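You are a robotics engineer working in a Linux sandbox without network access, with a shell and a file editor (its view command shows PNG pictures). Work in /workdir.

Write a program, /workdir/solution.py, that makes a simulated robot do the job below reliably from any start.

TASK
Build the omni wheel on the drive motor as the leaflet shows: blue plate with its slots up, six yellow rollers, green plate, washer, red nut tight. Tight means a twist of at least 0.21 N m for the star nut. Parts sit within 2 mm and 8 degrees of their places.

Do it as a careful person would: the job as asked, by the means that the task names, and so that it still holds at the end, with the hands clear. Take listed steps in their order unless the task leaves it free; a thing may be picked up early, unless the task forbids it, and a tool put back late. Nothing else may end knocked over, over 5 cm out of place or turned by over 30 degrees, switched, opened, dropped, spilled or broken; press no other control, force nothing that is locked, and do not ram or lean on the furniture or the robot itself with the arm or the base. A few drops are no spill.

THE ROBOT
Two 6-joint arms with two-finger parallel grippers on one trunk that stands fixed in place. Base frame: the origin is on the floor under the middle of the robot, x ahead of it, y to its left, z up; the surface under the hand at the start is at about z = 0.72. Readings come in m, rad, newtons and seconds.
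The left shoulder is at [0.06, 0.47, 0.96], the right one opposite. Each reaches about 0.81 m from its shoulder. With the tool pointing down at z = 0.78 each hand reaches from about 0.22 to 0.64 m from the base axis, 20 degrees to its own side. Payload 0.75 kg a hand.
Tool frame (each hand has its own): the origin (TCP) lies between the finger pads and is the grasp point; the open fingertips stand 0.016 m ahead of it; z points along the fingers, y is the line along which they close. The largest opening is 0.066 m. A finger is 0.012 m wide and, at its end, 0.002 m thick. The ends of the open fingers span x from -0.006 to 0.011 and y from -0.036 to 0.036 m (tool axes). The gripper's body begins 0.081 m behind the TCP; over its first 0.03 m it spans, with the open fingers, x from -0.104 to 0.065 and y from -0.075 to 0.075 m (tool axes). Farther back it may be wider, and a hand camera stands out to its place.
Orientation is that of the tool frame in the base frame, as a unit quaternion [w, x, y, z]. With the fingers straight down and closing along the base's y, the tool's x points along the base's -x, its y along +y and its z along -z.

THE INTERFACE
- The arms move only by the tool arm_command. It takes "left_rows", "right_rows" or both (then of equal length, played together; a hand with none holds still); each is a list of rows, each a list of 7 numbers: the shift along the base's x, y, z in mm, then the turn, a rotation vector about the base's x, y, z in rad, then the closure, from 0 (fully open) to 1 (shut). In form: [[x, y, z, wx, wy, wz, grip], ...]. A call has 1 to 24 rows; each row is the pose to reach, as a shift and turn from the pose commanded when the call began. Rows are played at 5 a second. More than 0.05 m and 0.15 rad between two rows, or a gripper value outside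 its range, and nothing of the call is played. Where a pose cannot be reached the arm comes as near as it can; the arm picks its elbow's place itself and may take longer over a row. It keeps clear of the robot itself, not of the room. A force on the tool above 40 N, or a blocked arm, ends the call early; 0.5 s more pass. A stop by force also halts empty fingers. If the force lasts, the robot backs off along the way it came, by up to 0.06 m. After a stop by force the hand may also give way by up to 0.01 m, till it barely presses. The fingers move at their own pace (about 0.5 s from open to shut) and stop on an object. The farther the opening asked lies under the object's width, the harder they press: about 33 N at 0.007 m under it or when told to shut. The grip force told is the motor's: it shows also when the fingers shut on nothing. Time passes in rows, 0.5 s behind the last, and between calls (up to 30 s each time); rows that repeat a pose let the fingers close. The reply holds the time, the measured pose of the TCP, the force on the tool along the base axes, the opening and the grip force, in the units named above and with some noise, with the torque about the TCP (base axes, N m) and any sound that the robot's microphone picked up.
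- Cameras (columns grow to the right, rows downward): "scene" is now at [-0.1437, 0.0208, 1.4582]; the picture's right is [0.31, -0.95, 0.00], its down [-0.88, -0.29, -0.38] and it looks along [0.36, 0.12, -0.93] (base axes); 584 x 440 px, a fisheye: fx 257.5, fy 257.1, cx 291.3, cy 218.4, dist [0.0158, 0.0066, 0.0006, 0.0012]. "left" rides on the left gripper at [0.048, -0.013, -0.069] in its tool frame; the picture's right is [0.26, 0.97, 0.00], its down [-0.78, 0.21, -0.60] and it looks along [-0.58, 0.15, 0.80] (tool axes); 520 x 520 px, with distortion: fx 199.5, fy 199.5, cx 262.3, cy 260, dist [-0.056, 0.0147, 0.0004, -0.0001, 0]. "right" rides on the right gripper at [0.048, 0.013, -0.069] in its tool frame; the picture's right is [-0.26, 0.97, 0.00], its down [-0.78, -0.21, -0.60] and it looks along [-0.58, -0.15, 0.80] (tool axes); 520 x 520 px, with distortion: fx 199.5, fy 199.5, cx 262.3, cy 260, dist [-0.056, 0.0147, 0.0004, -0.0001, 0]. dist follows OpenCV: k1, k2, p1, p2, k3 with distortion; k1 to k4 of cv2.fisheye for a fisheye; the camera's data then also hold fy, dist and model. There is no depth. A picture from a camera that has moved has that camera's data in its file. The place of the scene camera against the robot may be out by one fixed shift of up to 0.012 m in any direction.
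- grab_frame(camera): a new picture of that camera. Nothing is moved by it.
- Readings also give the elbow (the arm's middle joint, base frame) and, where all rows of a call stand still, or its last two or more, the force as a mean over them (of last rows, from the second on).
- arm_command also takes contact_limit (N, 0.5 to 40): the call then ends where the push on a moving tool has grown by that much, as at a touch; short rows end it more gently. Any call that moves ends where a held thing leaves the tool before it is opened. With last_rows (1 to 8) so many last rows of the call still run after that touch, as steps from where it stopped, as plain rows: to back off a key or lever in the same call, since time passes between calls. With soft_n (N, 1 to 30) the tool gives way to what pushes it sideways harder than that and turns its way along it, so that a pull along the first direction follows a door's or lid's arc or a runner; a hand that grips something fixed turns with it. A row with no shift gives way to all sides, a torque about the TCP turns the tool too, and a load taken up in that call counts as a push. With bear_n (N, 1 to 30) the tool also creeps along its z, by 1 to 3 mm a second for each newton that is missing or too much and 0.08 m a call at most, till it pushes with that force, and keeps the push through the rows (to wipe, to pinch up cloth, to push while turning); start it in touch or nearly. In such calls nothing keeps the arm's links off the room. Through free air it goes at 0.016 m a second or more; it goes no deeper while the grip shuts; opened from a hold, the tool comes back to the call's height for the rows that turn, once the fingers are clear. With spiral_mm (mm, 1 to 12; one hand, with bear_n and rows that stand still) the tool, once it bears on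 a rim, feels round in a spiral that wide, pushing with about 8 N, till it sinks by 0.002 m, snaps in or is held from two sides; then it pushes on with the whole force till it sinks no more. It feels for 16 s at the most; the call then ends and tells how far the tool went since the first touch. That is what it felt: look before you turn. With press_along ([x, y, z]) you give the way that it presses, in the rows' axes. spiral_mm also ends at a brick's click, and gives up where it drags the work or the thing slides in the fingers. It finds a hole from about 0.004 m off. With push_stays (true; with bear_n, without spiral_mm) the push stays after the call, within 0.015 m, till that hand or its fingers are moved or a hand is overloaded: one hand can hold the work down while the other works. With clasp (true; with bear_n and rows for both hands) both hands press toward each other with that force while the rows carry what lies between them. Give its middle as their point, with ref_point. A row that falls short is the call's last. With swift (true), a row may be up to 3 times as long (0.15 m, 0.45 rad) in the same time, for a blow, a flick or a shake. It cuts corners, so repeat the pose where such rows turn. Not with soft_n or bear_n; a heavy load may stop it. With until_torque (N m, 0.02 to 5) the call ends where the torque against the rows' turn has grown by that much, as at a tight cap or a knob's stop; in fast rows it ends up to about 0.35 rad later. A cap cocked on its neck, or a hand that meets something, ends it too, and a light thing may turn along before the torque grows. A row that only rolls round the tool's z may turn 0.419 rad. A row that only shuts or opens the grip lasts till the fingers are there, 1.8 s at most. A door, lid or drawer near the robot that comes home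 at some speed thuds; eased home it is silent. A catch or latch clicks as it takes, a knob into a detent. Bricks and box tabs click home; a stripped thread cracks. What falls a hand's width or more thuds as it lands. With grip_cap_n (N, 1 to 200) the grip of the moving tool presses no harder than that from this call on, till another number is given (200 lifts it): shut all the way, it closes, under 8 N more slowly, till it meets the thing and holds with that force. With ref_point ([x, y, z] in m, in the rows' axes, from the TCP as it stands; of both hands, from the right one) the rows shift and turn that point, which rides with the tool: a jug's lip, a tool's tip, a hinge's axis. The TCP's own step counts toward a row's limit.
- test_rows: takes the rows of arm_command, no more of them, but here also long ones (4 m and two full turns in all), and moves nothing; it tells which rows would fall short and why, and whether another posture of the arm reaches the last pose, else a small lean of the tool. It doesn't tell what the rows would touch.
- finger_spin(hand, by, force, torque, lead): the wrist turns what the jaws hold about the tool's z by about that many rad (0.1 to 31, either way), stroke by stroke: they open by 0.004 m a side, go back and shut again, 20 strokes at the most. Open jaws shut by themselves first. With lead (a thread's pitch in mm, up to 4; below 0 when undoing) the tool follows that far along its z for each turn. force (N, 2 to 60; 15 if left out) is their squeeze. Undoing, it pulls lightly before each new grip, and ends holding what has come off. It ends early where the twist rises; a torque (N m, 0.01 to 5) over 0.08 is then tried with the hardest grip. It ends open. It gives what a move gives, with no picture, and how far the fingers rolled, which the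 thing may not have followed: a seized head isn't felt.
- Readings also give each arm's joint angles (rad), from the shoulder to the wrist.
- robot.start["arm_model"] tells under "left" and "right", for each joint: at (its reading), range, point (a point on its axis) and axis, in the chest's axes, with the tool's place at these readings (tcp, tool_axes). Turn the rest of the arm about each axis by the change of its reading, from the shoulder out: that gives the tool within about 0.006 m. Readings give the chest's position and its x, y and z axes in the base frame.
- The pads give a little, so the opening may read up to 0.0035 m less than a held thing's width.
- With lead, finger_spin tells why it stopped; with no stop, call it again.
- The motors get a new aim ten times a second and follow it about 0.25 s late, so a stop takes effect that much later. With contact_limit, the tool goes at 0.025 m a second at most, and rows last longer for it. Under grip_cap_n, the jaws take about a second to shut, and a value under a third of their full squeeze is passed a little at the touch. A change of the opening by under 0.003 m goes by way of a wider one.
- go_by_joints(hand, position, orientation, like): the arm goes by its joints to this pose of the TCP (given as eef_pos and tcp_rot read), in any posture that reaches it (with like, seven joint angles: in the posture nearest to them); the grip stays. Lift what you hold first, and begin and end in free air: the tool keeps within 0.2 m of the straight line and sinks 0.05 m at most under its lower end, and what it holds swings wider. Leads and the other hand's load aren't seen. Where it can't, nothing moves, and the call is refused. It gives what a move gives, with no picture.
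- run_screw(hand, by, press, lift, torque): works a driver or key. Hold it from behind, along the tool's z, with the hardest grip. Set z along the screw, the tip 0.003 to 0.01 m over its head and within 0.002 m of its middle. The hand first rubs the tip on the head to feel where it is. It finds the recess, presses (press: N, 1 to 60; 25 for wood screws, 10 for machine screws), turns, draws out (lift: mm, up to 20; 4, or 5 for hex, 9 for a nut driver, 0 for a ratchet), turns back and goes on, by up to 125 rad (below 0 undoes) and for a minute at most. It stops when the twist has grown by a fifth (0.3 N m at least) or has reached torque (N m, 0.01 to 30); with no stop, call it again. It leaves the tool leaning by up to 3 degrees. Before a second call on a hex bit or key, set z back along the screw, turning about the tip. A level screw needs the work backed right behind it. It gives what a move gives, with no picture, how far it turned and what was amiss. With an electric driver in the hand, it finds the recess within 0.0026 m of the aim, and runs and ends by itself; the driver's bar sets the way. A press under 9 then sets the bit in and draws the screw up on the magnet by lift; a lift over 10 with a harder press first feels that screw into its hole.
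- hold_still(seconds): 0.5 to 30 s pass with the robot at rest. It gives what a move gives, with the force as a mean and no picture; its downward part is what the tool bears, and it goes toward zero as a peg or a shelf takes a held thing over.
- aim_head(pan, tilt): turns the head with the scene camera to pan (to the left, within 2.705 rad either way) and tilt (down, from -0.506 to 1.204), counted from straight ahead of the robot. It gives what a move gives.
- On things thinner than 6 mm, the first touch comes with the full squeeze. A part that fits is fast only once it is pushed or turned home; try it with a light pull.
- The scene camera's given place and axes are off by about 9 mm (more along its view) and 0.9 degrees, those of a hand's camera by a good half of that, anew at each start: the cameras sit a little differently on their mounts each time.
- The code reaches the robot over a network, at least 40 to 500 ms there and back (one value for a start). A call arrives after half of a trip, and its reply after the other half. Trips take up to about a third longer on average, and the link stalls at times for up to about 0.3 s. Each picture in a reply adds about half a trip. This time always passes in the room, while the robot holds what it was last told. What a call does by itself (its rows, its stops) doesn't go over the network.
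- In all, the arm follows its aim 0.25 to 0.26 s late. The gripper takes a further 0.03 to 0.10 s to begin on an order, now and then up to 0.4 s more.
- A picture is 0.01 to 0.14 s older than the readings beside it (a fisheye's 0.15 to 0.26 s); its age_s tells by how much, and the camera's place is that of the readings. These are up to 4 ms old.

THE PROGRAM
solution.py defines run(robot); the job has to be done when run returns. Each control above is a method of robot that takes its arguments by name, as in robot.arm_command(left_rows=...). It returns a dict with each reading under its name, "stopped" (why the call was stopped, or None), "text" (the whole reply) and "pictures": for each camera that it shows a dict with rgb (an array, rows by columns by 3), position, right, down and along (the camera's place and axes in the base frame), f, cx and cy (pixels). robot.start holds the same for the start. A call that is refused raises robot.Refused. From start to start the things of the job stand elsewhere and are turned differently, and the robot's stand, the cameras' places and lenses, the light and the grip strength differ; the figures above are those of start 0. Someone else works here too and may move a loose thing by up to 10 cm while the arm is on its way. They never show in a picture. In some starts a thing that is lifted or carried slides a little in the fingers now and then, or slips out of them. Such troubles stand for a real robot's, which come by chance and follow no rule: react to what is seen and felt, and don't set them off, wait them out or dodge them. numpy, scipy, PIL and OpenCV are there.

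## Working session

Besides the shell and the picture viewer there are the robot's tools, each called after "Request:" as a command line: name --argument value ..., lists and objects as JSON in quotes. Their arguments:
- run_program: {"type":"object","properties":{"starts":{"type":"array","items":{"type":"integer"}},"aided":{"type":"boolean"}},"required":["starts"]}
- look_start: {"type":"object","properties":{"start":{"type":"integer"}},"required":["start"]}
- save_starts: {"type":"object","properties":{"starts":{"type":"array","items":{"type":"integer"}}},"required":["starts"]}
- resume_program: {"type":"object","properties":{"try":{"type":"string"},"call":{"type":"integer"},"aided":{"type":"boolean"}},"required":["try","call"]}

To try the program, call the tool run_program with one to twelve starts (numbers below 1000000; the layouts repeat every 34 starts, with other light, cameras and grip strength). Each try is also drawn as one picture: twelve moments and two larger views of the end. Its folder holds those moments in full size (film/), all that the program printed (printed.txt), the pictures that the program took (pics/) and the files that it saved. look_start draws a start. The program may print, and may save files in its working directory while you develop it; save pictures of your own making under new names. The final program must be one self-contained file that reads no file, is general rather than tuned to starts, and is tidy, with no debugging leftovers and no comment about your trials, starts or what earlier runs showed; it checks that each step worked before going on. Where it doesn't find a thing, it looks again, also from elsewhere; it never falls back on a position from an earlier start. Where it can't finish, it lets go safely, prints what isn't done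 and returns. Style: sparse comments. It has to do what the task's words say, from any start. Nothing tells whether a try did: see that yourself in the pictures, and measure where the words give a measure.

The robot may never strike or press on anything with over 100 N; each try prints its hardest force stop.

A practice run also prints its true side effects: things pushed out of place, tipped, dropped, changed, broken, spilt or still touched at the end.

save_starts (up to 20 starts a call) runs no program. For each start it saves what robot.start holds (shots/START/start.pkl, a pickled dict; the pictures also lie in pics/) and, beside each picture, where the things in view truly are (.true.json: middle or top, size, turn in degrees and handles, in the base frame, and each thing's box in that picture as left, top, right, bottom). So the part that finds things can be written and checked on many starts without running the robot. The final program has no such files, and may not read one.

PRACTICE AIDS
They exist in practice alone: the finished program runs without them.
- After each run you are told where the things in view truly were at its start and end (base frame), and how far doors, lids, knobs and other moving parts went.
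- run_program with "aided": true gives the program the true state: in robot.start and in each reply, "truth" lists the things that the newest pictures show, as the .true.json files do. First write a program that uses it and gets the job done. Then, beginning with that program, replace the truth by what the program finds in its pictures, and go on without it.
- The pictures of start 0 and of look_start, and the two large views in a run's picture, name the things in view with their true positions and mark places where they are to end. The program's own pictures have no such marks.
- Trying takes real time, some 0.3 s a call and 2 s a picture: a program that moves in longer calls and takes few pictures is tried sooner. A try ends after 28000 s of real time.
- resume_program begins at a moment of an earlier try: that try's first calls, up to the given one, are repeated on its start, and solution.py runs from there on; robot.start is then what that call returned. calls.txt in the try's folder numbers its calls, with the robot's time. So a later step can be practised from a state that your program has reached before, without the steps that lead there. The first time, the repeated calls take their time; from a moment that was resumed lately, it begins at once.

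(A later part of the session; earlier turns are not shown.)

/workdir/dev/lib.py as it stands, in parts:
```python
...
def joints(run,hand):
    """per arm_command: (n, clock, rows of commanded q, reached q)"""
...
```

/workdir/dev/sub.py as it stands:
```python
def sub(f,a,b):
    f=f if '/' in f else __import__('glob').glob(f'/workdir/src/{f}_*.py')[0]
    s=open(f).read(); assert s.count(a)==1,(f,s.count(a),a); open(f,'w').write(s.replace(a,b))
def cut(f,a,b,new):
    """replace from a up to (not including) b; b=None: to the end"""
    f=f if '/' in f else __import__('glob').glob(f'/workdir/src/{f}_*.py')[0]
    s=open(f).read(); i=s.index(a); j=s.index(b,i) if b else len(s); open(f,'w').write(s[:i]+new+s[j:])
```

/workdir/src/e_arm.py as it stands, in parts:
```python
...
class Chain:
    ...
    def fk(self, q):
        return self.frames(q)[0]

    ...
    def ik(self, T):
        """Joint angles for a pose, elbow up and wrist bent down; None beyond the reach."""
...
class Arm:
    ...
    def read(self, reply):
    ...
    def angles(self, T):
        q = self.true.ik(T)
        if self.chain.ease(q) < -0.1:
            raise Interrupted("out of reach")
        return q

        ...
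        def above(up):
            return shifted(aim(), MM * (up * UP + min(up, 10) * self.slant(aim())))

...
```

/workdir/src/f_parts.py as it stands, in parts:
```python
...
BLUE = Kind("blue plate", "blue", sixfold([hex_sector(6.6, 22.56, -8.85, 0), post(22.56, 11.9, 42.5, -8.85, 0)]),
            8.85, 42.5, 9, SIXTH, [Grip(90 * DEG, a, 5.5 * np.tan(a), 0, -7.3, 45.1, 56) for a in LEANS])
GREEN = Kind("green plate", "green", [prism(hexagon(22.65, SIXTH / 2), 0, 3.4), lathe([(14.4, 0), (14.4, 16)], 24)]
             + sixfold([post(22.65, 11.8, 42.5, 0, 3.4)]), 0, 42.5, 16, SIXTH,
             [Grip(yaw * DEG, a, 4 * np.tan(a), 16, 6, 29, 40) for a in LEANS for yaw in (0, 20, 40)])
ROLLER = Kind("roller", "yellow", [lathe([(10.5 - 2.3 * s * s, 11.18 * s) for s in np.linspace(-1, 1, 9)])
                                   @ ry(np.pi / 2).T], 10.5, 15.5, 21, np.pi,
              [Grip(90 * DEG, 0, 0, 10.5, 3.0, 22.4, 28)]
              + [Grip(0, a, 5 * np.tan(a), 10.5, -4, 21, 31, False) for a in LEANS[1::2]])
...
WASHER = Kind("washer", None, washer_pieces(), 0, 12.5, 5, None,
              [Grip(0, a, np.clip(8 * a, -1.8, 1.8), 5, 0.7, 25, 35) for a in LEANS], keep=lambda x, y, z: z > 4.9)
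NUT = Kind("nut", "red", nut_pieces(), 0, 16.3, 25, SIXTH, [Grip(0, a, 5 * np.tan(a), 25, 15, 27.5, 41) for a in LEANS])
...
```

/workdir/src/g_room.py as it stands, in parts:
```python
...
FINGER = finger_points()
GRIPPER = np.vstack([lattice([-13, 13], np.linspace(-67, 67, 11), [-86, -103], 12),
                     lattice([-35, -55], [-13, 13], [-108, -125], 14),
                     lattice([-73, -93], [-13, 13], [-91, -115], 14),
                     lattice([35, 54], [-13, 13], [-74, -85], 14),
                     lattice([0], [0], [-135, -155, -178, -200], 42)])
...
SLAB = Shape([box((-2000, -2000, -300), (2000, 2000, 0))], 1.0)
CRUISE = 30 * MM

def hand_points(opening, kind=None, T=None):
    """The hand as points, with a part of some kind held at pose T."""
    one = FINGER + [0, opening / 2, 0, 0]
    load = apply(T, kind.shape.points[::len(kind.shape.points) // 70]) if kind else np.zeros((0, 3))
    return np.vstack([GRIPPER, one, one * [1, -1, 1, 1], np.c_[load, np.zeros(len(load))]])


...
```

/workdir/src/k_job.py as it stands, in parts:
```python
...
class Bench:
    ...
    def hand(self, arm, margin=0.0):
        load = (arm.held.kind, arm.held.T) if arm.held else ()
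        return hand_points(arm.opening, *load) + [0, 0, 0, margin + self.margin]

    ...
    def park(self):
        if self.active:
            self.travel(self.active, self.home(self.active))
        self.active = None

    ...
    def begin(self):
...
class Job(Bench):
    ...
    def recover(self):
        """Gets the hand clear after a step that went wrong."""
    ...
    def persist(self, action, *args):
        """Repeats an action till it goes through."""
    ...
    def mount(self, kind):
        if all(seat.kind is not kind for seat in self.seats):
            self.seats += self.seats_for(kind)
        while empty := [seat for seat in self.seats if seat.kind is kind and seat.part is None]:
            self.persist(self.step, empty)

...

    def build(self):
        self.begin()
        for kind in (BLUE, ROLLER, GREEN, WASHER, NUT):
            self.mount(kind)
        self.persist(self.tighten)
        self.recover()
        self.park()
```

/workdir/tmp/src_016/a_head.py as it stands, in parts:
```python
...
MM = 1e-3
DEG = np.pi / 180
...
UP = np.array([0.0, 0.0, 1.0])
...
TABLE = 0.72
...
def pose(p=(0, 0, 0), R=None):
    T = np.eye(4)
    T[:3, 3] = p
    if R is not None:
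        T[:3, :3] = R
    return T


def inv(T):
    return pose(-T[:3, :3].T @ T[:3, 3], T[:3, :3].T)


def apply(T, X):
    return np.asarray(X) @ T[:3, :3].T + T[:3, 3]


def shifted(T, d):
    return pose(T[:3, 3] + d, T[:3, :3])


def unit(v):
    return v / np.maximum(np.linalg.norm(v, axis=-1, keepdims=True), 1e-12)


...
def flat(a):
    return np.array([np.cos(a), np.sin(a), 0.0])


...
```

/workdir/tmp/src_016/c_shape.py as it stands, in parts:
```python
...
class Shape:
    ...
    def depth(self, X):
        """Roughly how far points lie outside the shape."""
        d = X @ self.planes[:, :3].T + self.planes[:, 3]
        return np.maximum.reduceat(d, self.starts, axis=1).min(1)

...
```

```bash
cd /workdir && cat dev/xl.py dev/plan.py dev/lib.py dev/sub.py dev/mk.sh dev/log.sh dev/par.sh dev/reach.py
```

```text
import pickle,time,io,base64,zlib,traceback,os
np.set_printoptions(precision=4,suppress=True,linewidth=200)
_LOG=[]; _FITS=[]; _CALLS=[]; _REC=[None]
_NAMES={'blue plate':'slotted plate','roller':'wheel roller','green plate':'cover plate','washer':'thick washer','nut':'star nut'}
_MID={'blue plate':-4.0,'roller':0,'green plate':8,'washer':2.5,'nut':12.5}
def mmdeg(g): return np.round(g*[1e3,1e3,1e3,1/DEG,1/DEG,1/DEG],1).tolist()
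def _show(x):
    if isinstance(x,Thing):
        T=x.place(); p=apply(T,[0,0,_MID.get(x.kind.name,0)*MM]); s=f"{x.kind.name}@{np.round(p*1e3,1).tolist()} yaw {heading(T[:3,0])/DEG:.1f} tilt {(np.arcsin(abs(T[2,0])) if x.kind is ROLLER else np.arccos(min(T[2,2],1)))/DEG:.1f}"
        tr=[t for t in (_REC[0].truth or []) if t['name']==_NAMES.get(x.kind.name)]
        if tr:
            t=min(tr,key=lambda t:np.linalg.norm(t['centre']-p)); s+=f" | err {np.round((p-t['centre'])*1e3,1).tolist()} yaw {wrap(heading(T[:3,0])-t['yaw']*DEG,x.kind.period or 1e-9)/DEG:.1f} tilt {t['tilt']}"
        return s
    return str(x)
class _P(pickle.Pickler):
    def persistent_id(s,o):
        if o is _REC[0]: return 'robot'
        return s.names.get(id(o))
class _U(pickle.Unpickler):
    def persistent_load(s,n): return _REC[0] if n=='robot' else _named()[n]
def _named():
    d={k:v for k,v in globals().items() if isinstance(v,(Kind,Shape)) or (isinstance(v,type) and v.__module__==Job.__module__)}
    for k,v in list(d.items()):
        if isinstance(v,Kind): d.update({f'{k}.{i}':g for i,g in enumerate(v.grips)})
    return d
def _flush():
    open('log.txt','w').write('\n'.join(_LOG)+'\n'); pickle.dump((_FITS,_CALLS),open('log.pkl','wb'))
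def L(*a):
    r=_REC[0]
    if a[0]=='fit':
        _,view,thing,fit,d,blur=a; name=thing.kind.name if thing else 'fingers'
        _FITS.append(dict(n=r.pic,cam=view.arm.name,name=name,T=fit.T,share=fit.share,count=fit.count,odd=fit.odd,blur=blur,d=d,opening=view.arm.opening,lens=r.job.gauge.lens[view.arm.name],camera=r.job.gauge.camera(view.arm),
            others=[(t.kind.name,t.place()) for t in r.job.gauge.things if t is not thing]))
        _LOG.append(f"{r.n:4d}      fit#{len(_FITS)-1} {name} pic {r.pic} share {fit.share:.2f} n {fit.count:.0f} odd {fit.odd:.0f} blur {blur:.1f} d {mmdeg(d)}")
    elif a[0]=='slide':
        _,arm,before,pred,step,extra,err=a; f=lambda v,k=1:np.round(v*1e3,k).tolist()
        _LOG.append(f"{r.n:4d} {r.clock:5.0f}   slide {f(step)} extra {f(extra)} err {f(err)} | q-pred {f(arm.q-before-pred)} pred {[int(x) for x in f(pred,0)]}")
    elif a[0]=='follow':
        _,arm,q=a; _LOG.append(f"{r.n:4d} {r.clock:5.0f}   follow {arm.name[0]} err {mmdeg(gap(arm.true.fk(q),arm.tool()))} half {np.round(arm.play[6:]*1e3,1).tolist()} bend {arm.q[2]-arm.chain.crook:.2f}")
    elif a[0]=='checkpoint':
        b=io.BytesIO(); p=_P(b); p.names={id(v):k for k,v in _named().items()}
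        for arm in a[1].arms: arm.reply={k:v for k,v in arm.reply.items() if k not in('pictures','truth')}
        v=a[1].head_view; v.maps={}; v.rgb=v.rgb.astype(np.uint8); p.dump(a[1:]); v.rgb=v.rgb.astype(np.float32); open(f'ck{r.n}.pkl','wb').write(b.getvalue()); _LOG.append(f'{r.n:4d} {r.clock:5.0f} checkpoint'); _flush()
    else: _LOG.append(f'{r.n:4d} {r.clock:5.0f} '+' '.join(map(_show,a))); r.troubles+=a[0]=='trouble' and 'anew' not in str(a[1])
class Recorder:
    def __init__(s,robot,n=0): s._r=robot; s.start=robot.start; s.Refused=robot.Refused; s.n=n; s.pic=0; s.clock=robot.start.get('clock',0); s.truth=None; s.troubles=0
    def __getattr__(s,name):
        f=getattr(s._r,name)
        def call(**k):
            if s.clock>_CAP[0] or s.troubles>_CAP[1]: raise _Stop('cap')
            s.n+=1; r=f(**k); s.clock=r.get('clock',s.clock)
            if name=='grab_frame':
                s.pic=s.n
                if r.get('truth'): s.truth=r['truth']['things'] if isinstance(r['truth'],dict) else r['truth']
            _CALLS.append((s.n,name,k,{a:b for a,b in r.items() if a!='pictures'}))
            if r.get('stopped'): L('STOPPED',r['stopped'])
            if 'sound' in r and r['sound']: L('SOUND',r['sound'])
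            return r
        return call
def run(robot):
    t0=time.time(); r=_REC[0]=Recorder(robot,_RESUME[0] if _RESUME else 0)
    try:
        if _RESUME:
            state=_U(io.BytesIO(zlib.decompress(base64.b64decode(_RESUME[1])))).load(); r.job=state[0]; r.job.head_view.rgb=r.job.head_view.rgb.astype(np.float32); resume(*state)
        else:
            r.job=Job(r); main(r.job)
    except BaseException:
        L(traceback.format_exc()); print(traceback.format_exc().splitlines()[-1][-100:])
    _flush(); print('real',round(time.time()-t0),'sim',round(r.clock),'calls',r.n,'troubles',r.troubles)
def main(job): job.build()
def resume(job):
    for kind in (BLUE,ROLLER,GREEN,WASHER,NUT): job.mount(kind)
class _Stop(BaseException): pass
_CAP=[2100,8]
"""planner dry run on the true layouts: python3 dev/plan.py 0 1 2 ..."""
exec(open('/workdir/dev/lib.py').read())
import traceback
def layout(s):
    T={}
    for f in glob.glob(f'/workdir/shots/{s}/pics/*.true.json'):
        for k,v in truth(json.load(open(f))).items():
            for t in v:
                if all(np.linalg.norm(np.subtract(t['centre'],u['centre']))>0.005 for u in T.get(k,[])): T.setdefault(k,[]).append(t)
    h=T['roller holder'][0]['centre']; l=T.get('wheel leaflet',[dict(centre=[h[0]+.186,h[1]+.105],yaw=-90)])[0]
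    m=np.round((np.array(l['centre'][:2])-[0.087,0.288]-[0,0.015])/0.05)*0.05+[0,0.015]
    return T,pose([*m,TABLE]),pose([*l['centre'][:2],TABLE],rz((l['yaw']+90)*DEG))
NAMES={'slotted plate':(BLUE,4),'wheel roller':(ROLLER,0),'cover plate':(GREEN,-8),'thick washer':(WASHER,-2.5),'star nut':(NUT,-12)}
class FakeArm(Arm):
    def follow(s,path,free=True,settle=0,**o): s.q=s.sent=path[-1]
    def slide(s,goal,point,lax=0,free=True): s.q=s.angles(shifted(s.tool(),goal-apply(s.tool(),point)))
    def jaws(s,w,**o): s.opening=w or s.want
    def rest(s): pass
class FakeJob(Job):
    def __init__(s,n):
        class R: Refused=ZeroDivisionError
        R.start=pickle.load(open(f'/workdir/shots/{n}/start.pkl','rb')); Job.__init__(s,R)
        for a in s.arms: a.__class__=FakeArm; a.q=s.home(a)
        s.T,M,s.leaflet=layout(n); s.motor=Thing(MOTOR,M); s.gauge.expect(s.motor,[1]*6)
        s.gauge.track=s.gauge.measure=lambda *a:True; s.gauge.in_sight=lambda *a:1
        for arm in s.arms:
            for d,sw in ((0.15,0.0),(0.11,0.8),(0.11,-0.8)): s.look_at(arm,M[:3,3]+0.06*UP,d,sw)
        s.margin=0
        for nm,(kind,dz) in NAMES.items():
            for t in s.T.get(nm,[]):
                th=Thing(kind,pose(t['centre']+dz*MM*UP,rz(t['yaw']*DEG))); s.gauge.expect(th,[1]*6); s.loose.append(th)
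        s.first=[(t.T[:3,3],t.kind.radius) for t in s.loose]
        while len(s.lying(ROLLER))<6:
            th=Thing(ROLLER,pose(next(s.free_spots(ROLLER,s.arms[:1]))+0.0105*UP,rz(1.0))); s.gauge.expect(th,[1]*6); s.loose.append(th)
    def picture(s,arm): return None
    def search(s,kind,wanted):
        if not s.lying(kind): raise Hopeless('lost')
    def squeeze(s,arm,kind,grip): arm.opening=grip.width
def bare_table(view,room):
    step=4*MM; x,y=np.meshgrid(np.arange(*TABLE_X,step),np.arange(*TABLE_Y,step)); X=apply(room,np.dstack([x,y,0*x])); bare=np.ones(x.shape,bool)
    for nm in ('roller holder','plate holder'):
        t=job.T[nm][0]; P=apply(inv(pose(t['centre'],rz(t['yaw']*DEG))),X); bare&=(np.abs(P[...,:2])>np.array(t['size'][:2])/2+0.004).any(-1)
    for p,r in job.first: bare&=np.linalg.norm((X-p)[...,:2],axis=-1)>r
    return X.reshape(-1,3),step*ndimage.distance_transform_edt(np.pad(bare,1))[1:-1,1:-1].ravel()
def mmdeg(d): return 0
OUT=[]
def L(*a):
    if a[0]=='plan': OUT.append(f"{a[2].kind.name[0]}{a[1][0].upper()}{a[3]}")
    if a[0]=='strokes': OUT.append('S%.1f %s %d %.0f %.0f'%a[1:])
    if a[0]=='stopover': OUT.append(f"[{a[1]:.0f},{a[2]}]")
    if a[0]=='choose' and np.min(a[1])>999: OUT.append(str([((t.T[:3,3]-job.motor.T[:3,3])*1e3).round().tolist()+[round(heading(t.T[:3,0])/DEG)] for t in job.lying(job.seats[-1].kind)]))
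    if a[0]=='trouble' and 'anew' not in str(a[1]) and '!'+str(a[1]) not in OUT[-2:]: OUT.append('!'+str(a[1]))
if __name__=='__main__' and sys.argv[0].endswith('plan.py'):
  for n in map(int,sys.argv[1:]):
    OUT.clear(); t0=time.time(); job=FakeJob.__new__(FakeJob)
    try:
        job.__init__(n)
        for kind in (BLUE,ROLLER,GREEN,WASHER,NUT):
            try: job.mount(kind)
            except Hopeless as e:
                OUT.append('HOPELESS '+str(e))
                for a in job.arms:
                    if a.held: job.drop(a.held); a.held=None
                    a.q=job.home(a)
                job.active=None
                for seat in job.seats:
                    if not seat.part: seat.part=Thing(seat.kind,seat.place()); job.gauge.expect(seat.part,[1]*6)
        job.sweep(job.seats[-1].part)
    except Exception as e: OUT.append(traceback.format_exc()[-500:])
    print(n,job.motor.T[:2,3],' '.join(OUT),round(time.time()-t0),flush=True)
import os; os.environ['OPENBLAS_NUM_THREADS']='1'
from scipy.spatial import cKDTree
import glob,pickle,json,os,time,sys
def L(*a): pass
for _f in sorted(glob.glob('/workdir/src/*.py')): exec(compile(open(_f).read(),_f,'exec'))
np.set_printoptions(precision=4,suppress=True,linewidth=200)
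def loadview(path):
    d=json.load(open(path[:-4]+'.json')); d['rgb']=cv2.imread(path)[:,:,::-1].copy(); return View(d)
def draw(view,items,r=None,size=520,centre=None,text=''):
    """items: (shape,T,creases,others)"""
    P=[]
    for it in items:
        idx,uv,n=outline(view,it[0],it[1],it[2] if len(it)>2 else ()); P.append(uv)
    A=P[0] if len(P[0]) else np.array([[0,0],[520,520.]])
    c=(A.min(0)+A.max(0))/2 if centre is None else np.array(centre,float); r=r or (A.max(0)-A.min(0)).max()/2*1.15+4
    s=size/2/r; M=np.array([[s,0,size/2-s*c[0]],[0,s,size/2-s*c[1]]])
    im=cv2.warpAffine(np.clip(view.rgb,0,255).astype(np.uint8)[:,:,::-1].copy(),M,(size,size),flags=cv2.INTER_CUBIC)
    for uv,col in zip(P,[(0,0,255),(255,0,255),(0,255,0),(255,255,0)]*9):
        for q in uv*s+M[:,2]: cv2.circle(im,(int(q[0]*8),int(q[1]*8)),6,col,-1,cv2.LINE_AA,3)
    cv2.putText(im,text,(4,16),0,0.5,(0,255,255),1)
    return im
def sheet(ims,cols,out='/workdir/tmp/a.png'):
    ims=list(ims); H=max(i.shape[0] for i in ims);W=max(i.shape[1] for i in ims)
    ims=[cv2.copyMakeBorder(i,0,H-i.shape[0],0,W-i.shape[1],0) for i in ims]
    while len(ims)%cols: ims.append(ims[0]*0)
    cv2.imwrite(out,np.vstack([np.hstack(ims[i:i+cols]) for i in range(0,len(ims),cols)]))
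def orthoim(view,T,z,half,res,img=None):
    g=np.arange(-half,half+1e-9,res); X,Y=np.meshgrid(g,-g)
    uv=view.project(apply(T,np.stack([X,Y,X*0+z],-1)*MM)).astype(np.float32)
    return cv2.remap(view.rgb if img is None else img,uv,None,cv2.INTER_CUBIC)
def truth(t):
    t=t['things'] if isinstance(t,dict) else t
    d={}
    for x in t: d.setdefault(x['name'],[]).append(x)
    return d
def tune(build,par,obs,colour,iters=4,free=None,spans=(4,2,2),verbose=True):
    """obs: list of [view,T,others]; par: dict. Joint fit of dimensions and poses."""
    names=free or list(par)
    for it in range(iters):
        S=build(**par); Sd=[build(**{**par,n:par[n]+0.25}) for n in names]
        key=lambda D:np.c_[D.points,2e-3*(D.n1+D.n2)]; Sd=[D.points[cKDTree(key(D)).query(key(S))[1]]-S.points for D in Sd]; Sd=[e-S.tangents*(e*S.tangents).sum(1)[:,None] for e in Sd]; Sd=[e*(np.linalg.norm(e,axis=1)<0.6e-3)[:,None] for e in Sd]
        H=np.zeros((len(names),)*2); g=np.zeros(len(names)); sh=[]
        for o in obs:
            v=o[0]; oth=o[2] if len(o)>2 else ()
            f=fit_shape(v,S,o[1],colour,oth,spans=spans); o[1]=T=f.T; sh.append((f.share,f.count))
            idx,uv,n=outline(v,S,T,oth)
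            if len(idx)<12: continue
            off,sure=colour_edges(v,colour,uv,n,2.5) if colour else plain_edges(v,uv,n,2.5)
            X=apply(T,S.points[idx]); slope=np.stack([((v.project(X+1e-5*e)-uv)*n).sum(1) for e in np.eye(3)],1)/1e-5
            J=np.c_[slope,np.cross(X-T[:3,3],slope)]; K=[]
            for e in Sd: K.append(((e[idx]@T[:3,:3].T)*slope).sum(1)/0.25)
            K=np.array(K).T; w=sure/(1+(off/0.9)**2)**2*np.minimum(S.lengths[idx]*v.f[0]/X[:,2],4)/4
            A=J.T@(J*w[:,None])+np.diag([1e2]*3+[1.]*3); B=J.T@(K*w[:,None]); Ai=np.linalg.inv(A)
            H+=K.T@(K*w[:,None])-B.T@Ai@B; g+=K.T@(w*off)-B.T@Ai@(J.T@(w*off))
        d=np.linalg.solve(H+np.eye(len(names))*2,g)
        for n,x in zip(names,d): par[n]+=float(np.clip(1.3*x,-1.5,1.5))
        if verbose: print(np.round(np.mean(sh,0),3),{k:round(x,2) for k,x in par.items()})
    return par
def run8(s):
    sh,_=pickle.load(open(f'/workdir/runs/008_start{s}/log.pkl','rb')); C=pickle.load(open(f'/workdir/tmp/cams{s}.pkl','rb')); T=truth(sh[0]['truth'])
    l=T['wheel leaflet'][0]; S=pose([*l['centre'][:2],0.72],rz((l['yaw']+90)*DEG)); V=[]
    for i,o in enumerate(sh):
        v=View(o['pic']); v.read=v.T; v.T=C.get(i,v.T); v.tag=o['tag']; v.o=o; v.i=i; V.append(v)
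    return V,T,S
def grid(im,half,res,step=10):
    im=np.clip(im,0,255).astype(np.uint8)[:,:,::-1].copy(); n=im.shape[0]
    for k in np.arange(-half//step*step,half+1,step):
        p=int(round((k+half)/res)); c=(0,255,255) if k else (0,0,255)
        cv2.line(im,(p,0),(p,6),c); cv2.line(im,(0,p),(6,p),c); cv2.line(im,(p,n-7),(p,n),c); cv2.line(im,(n-7,p),(n,p),c)
    return im
def joints(run,hand):
    """per arm_command: (n, clock, rows of commanded q, reached q)"""
    F,C=pickle.load(open(f'/workdir/runs/{run}/log.pkl','rb'))
    class R: pass
    r=R(); r.start=pickle.load(open(f"/workdir/shots/{int(run.split('start')[1])%34}/start.pkl",'rb')); a=Arm(r,hand); out=[]; T=None
    for n,name,k,rep in C:
        if name=='go_by_joints' and k['hand']==hand: T=pose(k['position'],Rotation.from_quat(np.roll(k['orientation'],-1)).as_matrix())
        if name=='arm_command' and hand+'_rows' in k and T is not None:
            rows=np.array(k[hand+'_rows']); P=[nudged(T,x[:6]*[1e-3,1e-3,1e-3,1,1,1]) for x in rows]; T=P[-1]; a.read(rep)
            out.append((n,rep['clock'],np.array([a.chain.ik(p) for p in P]),a.q.copy(),rows,rep))
            if rep['stopped']: T=a.chain.fk(a.q)
    return a,out
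KINDS={k.name:k for k in (MOTOR,BLUE,GREEN,ROLLER,WASHER,NUT)}
def loadrun(run):
    """fits, calls, {call number: picture path}"""
    F,C=pickle.load(open(f'/workdir/runs/{run}/log.pkl','rb'))
    files=sorted((f for f in glob.glob(f'/workdir/runs/{run}/pics/*.png') if not os.path.basename(f).startswith('000')),key=lambda f:int(os.path.basename(f).split('_')[0]))
    grabs=[c[0] for c in C if c[1]=='grab_frame']
    return F,C,dict(zip(grabs[::-1],files[::-1]))
def showfits(run,ids,cols=3,size=440,r=None):
    F,C,P=loadrun(run); ims=[]
    for i in ids:
        f=F[i]; v=loadview(P[f['n']] if f['n'] else f"/workdir/runs/{run}/pics/000_{f['cam']}.png")
        fg=fingers(f['opening']); shape=KINDS[f['name']].shape if f['name'] in KINDS else fg
        oth=[(fg,inv(f['lens']))]+[(KINDS[n].shape,inv(f['camera'])@T) for n,T in f['others'] if np.linalg.norm((inv(f['camera'])@T-f['T'])[:3,3])<0.15] if shape is not fg else []
        ims.append(draw(v,[(shape,f['T'],oth)],size=size,r=r,text=f"#{i} {f['name']} {f['share']:.2f}"))
    sheet(ims,cols)
import io
def loadck(run,n):
    import __main__
    d={k:v for k,v in globals().items() if isinstance(v,(Kind,Shape)) or (isinstance(v,type) and v.__module__==Job.__module__)}
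    for k,v in list(d.items()):
        if isinstance(v,Kind): d.update({f'{k}.{i}':g for i,g in enumerate(v.grips)})
    class U(pickle.Unpickler):
        def persistent_load(s,n): return None if n=='robot' else d[n]
    return U(open(f'/workdir/runs/{run}/ck{n}.pkl','rb')).load()
def sub(f,a,b):
    f=f if '/' in f else __import__('glob').glob(f'/workdir/src/{f}_*.py')[0]
    s=open(f).read(); assert s.count(a)==1,(f,s.count(a),a); open(f,'w').write(s.replace(a,b))
def cut(f,a,b,new):
    """replace from a up to (not including) b; b=None: to the end"""
    f=f if '/' in f else __import__('glob').glob(f'/workdir/src/{f}_*.py')[0]
    s=open(f).read(); i=s.index(a); j=s.index(b,i) if b else len(s); open(f,'w').write(s[:i]+new+s[j:])
# dev/mk.sh [exp.py|-] [runfolder call]
cd /workdir; cat $(ls src/*.py | grep -v z_run) dev/xl.py > solution.py
if [ -n "$1" ] && [ "$1" != "-" ]; then cat $1 >> solution.py; fi
if [ -n "$2" ]; then python3 -c "
import base64,zlib;print('_RESUME=($3,',base64.b64encode(zlib.compress(open('runs/$2/ck$3.pkl','rb').read())),')')" >> solution.py; else echo "_RESUME=None" >> solution.py; fi
python3 -m py_compile solution.py; date
# dev/log.sh run [grep -v pattern]
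grep -v '^ *File\|^  *[a-z~^]' /workdir/runs/$1/log.txt | grep -v "${2:-XXXXX}" | cut -c1-200
# dev/par.sh script : run over all layouts on 2 cores
cd /workdir; (python3 $1 $(seq 0 2 33) > tmp/p0.txt 2>&1 &  python3 $1 $(seq 1 2 33) > tmp/p1.txt 2>&1; wait); sort -n tmp/p0.txt tmp/p1.txt | cut -c1-400
exec(open('/workdir/dev/plan.py').read().split("if __name__")[0])
for n in map(int,sys.argv[1:]):
    job=FakeJob.__new__(FakeJob); job.__init__(n); M=job.motor.T; out=[]
    def best(t): return min((job.taking(a,t,g)[0],a.name[0],i) for a in job.arms for i,g in enumerate(t.kind.grips))
    near=[t for t in job.loose if (t.T-M)[0,3]>-0.06]
    bare={t:best(t) for t in near}
    B=M@pose((COLLAR_TOP+BLUE.rest)*UP,rz(SIXTH/2))
    for k,T in [(BLUE,B),(GREEN,B)]+[(ROLLER,B@w@pose((POCKET,0,-AXLE_DEPTH),rz(np.pi/2))) for w in BLUE.twins]: job.gauge.expect(Thing(k,T),[1]*6)
    for t in near:
        b=best(t)
        if b[0]>6: out.append(f"{t.kind.name}{((t.T-M)[:3,3]*1e3).round().astype(int).tolist()} {heading(t.T[:3,0])/DEG:.0f}: bare {bare[t][0]:.1f}{bare[t][1]}{bare[t][2]} wheel {b[0]:.1f}{b[1]}{b[2]}")
    if out: print(n,M[:2,3],' | '.join(out),flush=True)
```

```bash
cd /workdir && python3 -m cProfile -o tmp/prof.out dev/plan.py 0 && python3 -c "
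import pstats;p=pstats.Stats('tmp/prof.out');p.sort_stats('cumtime').print_stats(28)" | cut -c1-150 | tail -36
```

```text
0 [0.45  0.015] bR3 rR0 rL0 rL0 rL0 rL0 rL0 gR13 wR0 nR4 S2.3 left 5 -109 132 225
         16869555 function calls (16846452 primitive calls) in 228.005 seconds

   Ordered by: cumulative time
   List reduced from 2700 to 28 due to restriction <28>

   ncalls  tottime  percall  cumtime  percall filename:lineno(function)
    537/1    0.022    0.000  228.018  228.018 {built-in method builtins.exec}
        1    0.000    0.000  228.018  228.018 dev/plan.py:1(<module>)
    29/26    0.003    0.000  206.637    7.948 /workdir/src/k_job.py:71(travel)
       29    0.010    0.000  206.387    7.117 /workdir/src/g_room.py:59(route)
        5    0.000    0.000  204.265   40.853 /workdir/src/k_job.py:543(mount)
       10    0.000    0.000  204.265   20.427 /workdir/src/k_job.py:517(persist)
       10    0.001    0.000  204.265   20.426 /workdir/src/k_job.py:475(step)
     2056    3.739    0.002  201.855    0.098 /workdir/src/g_room.py:64(clear)
       38    0.085    0.002  167.998    4.421 /workdir/src/g_room.py:74(exits)
1373/1362    0.007    0.000  163.722    0.120 {built-in method builtins.next}
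     2373    0.022    0.000  163.716    0.069 /workdir/src/g_room.py:83(<genexpr>)
     6086   41.647    0.007  162.573    0.027 /workdir/src/g_room.py:48(clearance)
       10    0.000    0.000  107.803   10.780 /workdir/src/k_job.py:494(put)
       10    0.001    0.000  107.545   10.754 /workdir/src/k_job.py:407(lower)
       10    0.001    0.000   82.590    8.259 /workdir/src/k_job.py:375(fetch)
       10    0.002    0.000   82.344    8.234 /workdir/src/k_job.py:344(close_in)
    27593   34.066    0.001   78.466    0.003 /workdir/src/c_shape.py:33(depth)
   120602    2.395    0.000   46.373    0.000 /workdir/src/g_room.py:42(arm_points)
   371168   39.590    0.000   39.590    0.000 {method 'reduce' of 'numpy.ufunc' objects}
    27593   34.235    0.001   34.235    0.001 {method 'reduceat' of 'numpy.ufunc' objects}
        1    0.000    0.000   18.709   18.709 dev/plan.py:20(__init__)
        6    0.001    0.000   18.690    3.115 /workdir/src/k_job.py:96(look_at)
   121724    7.053    0.000   17.792    0.000 /workdir/src/e_arm.py:40(frames)
      796    0.437    0.001   15.934    0.020 /workdir/src/g_room.py:96(easiest)
       10    0.022    0.002   13.245    1.325 /workdir/src/k_job.py:278(choose)
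   154037   11.835    0.000   11.899    0.000 /workdir/src/a_head.py:46(apply)
```

```bash
cd /workdir && cat > tmp/ed.py <<'EOF'
exec(open('/workdir/dev/sub.py').read())
cut('g','def hand_points(',None,'''class Hand:
    """The hand as bunches of small balls in the tool's frame, with a part of some kind held at pose T."""

    def __init__(self, opening, margin=0.0, kind=None, T=None):
        one = FINGER + [0, opening / 2, 0, 0]
        sets = [GRIPPER, one, one * [1, -1, 1, 1]]
        if kind:
            load = apply(T, kind.shape.points[::len(kind.shape.points) // 70])
            sets.append(np.c_[load, np.zeros(len(load))])
        bunches = [self.bunched(balls + [0, 0, 0, margin]) for balls in sets]
        self.balls = np.concatenate(bunches)
        self.body = np.arange(len(self.balls)) < len(bunches[0])
        self.middles = self.balls[..., :3].mean(1)
        self.radii = (np.linalg.norm(self.balls[..., :3] - self.middles[:, None], axis=-1) + self.balls[..., 3]).max(1)

    def bunched(self, balls):
        if len(balls) <= 24:
            return np.resize(balls, (1, 24, 4))
        balls = balls[np.argsort(balls[:, np.ptp(balls[:, :3], axis=0).argmax()])]
        return np.concatenate([self.bunched(half) for half in np.array_split(balls, 2)])

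    def clearance(self, chain, qs, obstacles):
        """How far body and forearm, and how far fingers and load stay from the obstacles at some joint angles.

        The obstacles are pairs of shape and pose; 30 mm is as good as more."""
        frames = [chain.frames(q) for q in qs]
        tools = np.array([T for T, _, _ in frames])
        turns, places = tools[:, :3, :3].swapaxes(1, 2), tools[:, None, :3, 3]
        fore = np.linspace(*np.array([joints[2:4] for _, _, joints in frames]).swapaxes(0, 1), 8, axis=1)
        middles = np.concatenate([self.middles @ turns + places, fore], 1)
        radii, count = np.r_[self.radii, np.full(8, 0.04)], len(self.radii)
        room = np.full(middles.shape[:2], 0.03)
        for shape, T in obstacles:
            i, j = np.nonzero(((middles - T[:3, 3]) ** 2).sum(-1) < (shape.size + 0.03 + radii) ** 2)
            if len(i):
                back = inv(T)
                far = shape.depth(apply(back, middles[i, j])) - radii[j]
                near = (far < room[i, j]) & (j < count)
                if near.any():
                    balls = self.balls[j[near]]
                    X = apply(back, balls[..., :3] @ turns[i[near]] + places[i[near]])
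                    far[near] = (shape.depth(X.reshape(-1, 3)).reshape(-1, 24) - balls[..., 3]).min(1)
                room[i, j] = np.minimum(room[i, j], far)
        body = np.r_[self.body, np.ones(8, bool)]
        return room[:, body].min(1), room[:, ~body].min(1), middles

    def lowest(self, T):
        """The height of the body's lowest point, and that of the fingers'."""
        z = apply(T, self.balls[..., :3])[..., 2]
        return (z - self.balls[..., 3])[self.body].min(), z[~self.body].min()


def route(chain, q0, q1, hand, obstacles, room=0.018):
    """Joint angles to pass on a clear way from q0 to q1, or None."""
    obstacles = obstacles + [(SLAB, pose(UP * (TABLE + CRUISE)))]
    *slacks, ends = hand.clearance(chain, [q0, q1], obstacles)

    def clear(a, b):
        qs = np.linspace(a, b, 2 + int(np.abs(b - a) @ [60, 60, 40, 20, 20, 10]))
        for some in (qs[::-9], qs[1::3], qs[::3], qs[2::3]):
            if len(some):
                wide, fine, middles = hand.clearance(chain, some, obstacles)
                # Close to either end the way may be as narrow as it is there.
                away = np.linalg.norm(middles[:, None] - ends, axis=-1).max(-1)
                need = (np.minimum(np.minimum(*slacks), room) - 0.002 + 0.08 * away).min(1)
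                if (np.minimum(wide, fine) < np.minimum(need, room)).any():
                    return False
        return True

    rises = (0.0, 0.025, 0.07, 0.14)
    firsts, lasts, tried = [(0.0, [q0])], [(0.0, [q1])], set()
    for back in (None, 0.0, 0.05, 0.11, 0.2):
        # Ways out of either end, each a step longer than one before it.
        for q, found in ((q0, firsts), (q1, lasts)) if back is not None else ():
            T = chain.fk(q)
            ways = [unit((chain.shoulder - T[:3, 3]) * [1, 1, 0]), flat(np.pi), flat(-1.9)] if back else [UP]
            for d in (back * way + up * UP for up in rises[not back:] for way in ways):
                s = chain.ik(shifted(T, d))
                if chain.ease(s) > 0:
                    way = next((way for _, way in found[:1] + found[:0:-1][:4] if clear(way[-1], s)), None)
                    found += [(np.linalg.norm(d) + 0.05 * len(way), way + [s])] if way else []
        for _, i, j in sorted((a[0] + b[0], i, j) for i, a in enumerate(firsts) for j, b in enumerate(lasts)):
            a, b = firsts[i][1], lasts[j][1]
            if (i, j) not in tried and clear(a[-1], b[-1]):
                return a[1:] + b[::-1]
            tried.add((i, j))
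    return None


def easiest(arm, poses, hand, obstacles, rise=0.0, most_lean=47 * DEG):
    """The strain and the index of the least awkward of some poses of the tool, each reached from above."""
    ranked = []
    for i, T in enumerate(poses):
        lean = np.arccos(np.clip(-T[2, 2], -1, 1))
        ease = arm.chain.ease(arm.true.ik(T)) if lean < most_lean else 0
        if ease > 0.08:
            ranked.append((2 * lean ** 2, ease, i))
    best = (np.inf, None)
    for strain, ease, i in sorted(ranked, key=lambda r: r[0] + 0.35 / r[1]):
        if strain + 0.35 / ease + 0.4 >= best[0]:
            break
        qs = [arm.true.ik(shifted(poses[i], s * rise * UP)) for s in ((0, 0.15, 0.45, 1) if rise else (0,))]
        ease = min(map(arm.chain.ease, qs))
        body, tips = hand.lowest(poses[i])
        if ease < 0.08 or tips < TABLE - 0.5 * MM:
            continue
        wide, fine, _ = hand.clearance(arm.true, qs, obstacles)
        # Boards and things not yet seen are lower than this.
        wide, fine = min(wide.min(), 3 * (body - TABLE - 0.017)), fine.min()
        if wide > 1 * MM and fine > 0.3 * MM:
            best = min(best, (strain + 0.35 / ease + 0.012 / (wide + 0.002) + 0.002 / (fine + 0.001), i))
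    return best


''')
sub('k',"return hand_points(arm.opening, *load) + [0, 0, 0, margin + self.margin]","return Hand(arm.opening, margin + self.margin, *load)")
import re
f='/workdir/src/k_job.py'; s=open(f).read().replace('hand_points(','Hand('); open(f,'w').write(s)
EOF
python3 tmp/ed.py && python3 -m cProfile -o tmp/prof.out dev/plan.py 0 && python3 -c "
import pstats;p=pstats.Stats('tmp/prof.out');p.sort_stats('cumtime').print_stats(24)" | cut -c1-130 | tail -27
```

```text
0 [0.45  0.015] bR3 rR0 rL0 rL0 rL0 rL0 rL0 gR13 wR0 nR4 S2.3 left 5 -109 132 30
   ncalls  tottime  percall  cumtime  percall filename:lineno(function)
    537/1    0.021    0.000   33.362   33.362 {built-in method builtins.exec}
        1    0.000    0.000   33.362   33.362 dev/plan.py:1(<module>)
        5    0.000    0.000   25.025    5.005 /workdir/src/k_job.py:543(mount)
       10    0.000    0.000   25.025    2.502 /workdir/src/k_job.py:517(persist)
       10    0.001    0.000   25.025    2.502 /workdir/src/k_job.py:475(step)
     2316    3.911    0.002   19.692    0.009 /workdir/src/g_room.py:56(clearance)
      796    0.370    0.000   16.296    0.020 /workdir/src/g_room.py:124(easiest)
       10    0.028    0.003   15.205    1.520 /workdir/src/k_job.py:278(choose)
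      338    0.171    0.001   11.613    0.034 /workdir/src/k_job.py:262(taking)
    32218    5.927    0.000    9.890    0.000 /workdir/src/c_shape.py:33(depth)
    29/26    0.003    0.000    7.530    0.290 /workdir/src/k_job.py:71(travel)
       29    0.012    0.000    7.116    0.245 /workdir/src/g_room.py:87(route)
      344    0.106    0.000    6.885    0.020 /workdir/src/g_room.py:92(clear)
      110    0.034    0.000    5.473    0.050 /workdir/src/k_job.py:268(placing)
       10    0.001    0.000    4.679    0.468 /workdir/src/k_job.py:375(fetch)
       10    0.002    0.000    4.372    0.437 /workdir/src/k_job.py:344(close_in)
       10    0.000    0.000    4.341    0.434 /workdir/src/k_job.py:494(put)
       10    0.001    0.000    4.089    0.409 /workdir/src/k_job.py:407(lower)
      825    0.186    0.000    4.085    0.005 /workdir/src/g_room.py:38(__init__)
56995/2485    0.851    0.000    3.735    0.002 /workdir/src/g_room.py:50(bunched)
        1    0.021    0.021    3.665    3.665 /workdir/src/k_job.py:551(sweep)
  275/265    0.001    0.000    3.359    0.013 {built-in method builtins.next}
      309    0.003    0.000    3.350    0.011 /workdir/src/g_room.py:114(<genexpr>)
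    32218    3.176    0.000    3.176    0.000 {method 'reduceat' of 'numpy.ufunc' objects}
```

```bash
cd /workdir && python3 - <<'EOF'
exec(open('/workdir/dev/sub.py').read())
sub('/workdir/dev/xl.py',"    for kind in (BLUE,ROLLER,GREEN,WASHER,NUT): job.mount(kind)\n","    job.assemble()\n")
sub('/workdir/dev/xl.py',"_CAP=[2100,8]","_CAP=[2500,8]")
cut('k','    def build(self):',None,'''    def assemble(self):
        for kind in (BLUE, ROLLER, GREEN, WASHER, NUT):
            self.mount(kind)
        self.persist(self.tighten)
        self.recover()
        self.park()

    def build(self):
        self.begin()
        self.assemble()
''')
EOF
sh dev/mk.sh -; grep -h "checkpoint" runs/017_start0/log.txt | tail -3; (sh dev/par.sh dev/plan.py > tmp/plan_all.txt 2>&1 &) ; sleep 1
```

```text
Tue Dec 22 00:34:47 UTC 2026
 525  1004 checkpoint
 538  1035 checkpoint
 551  1064 checkpoint
```

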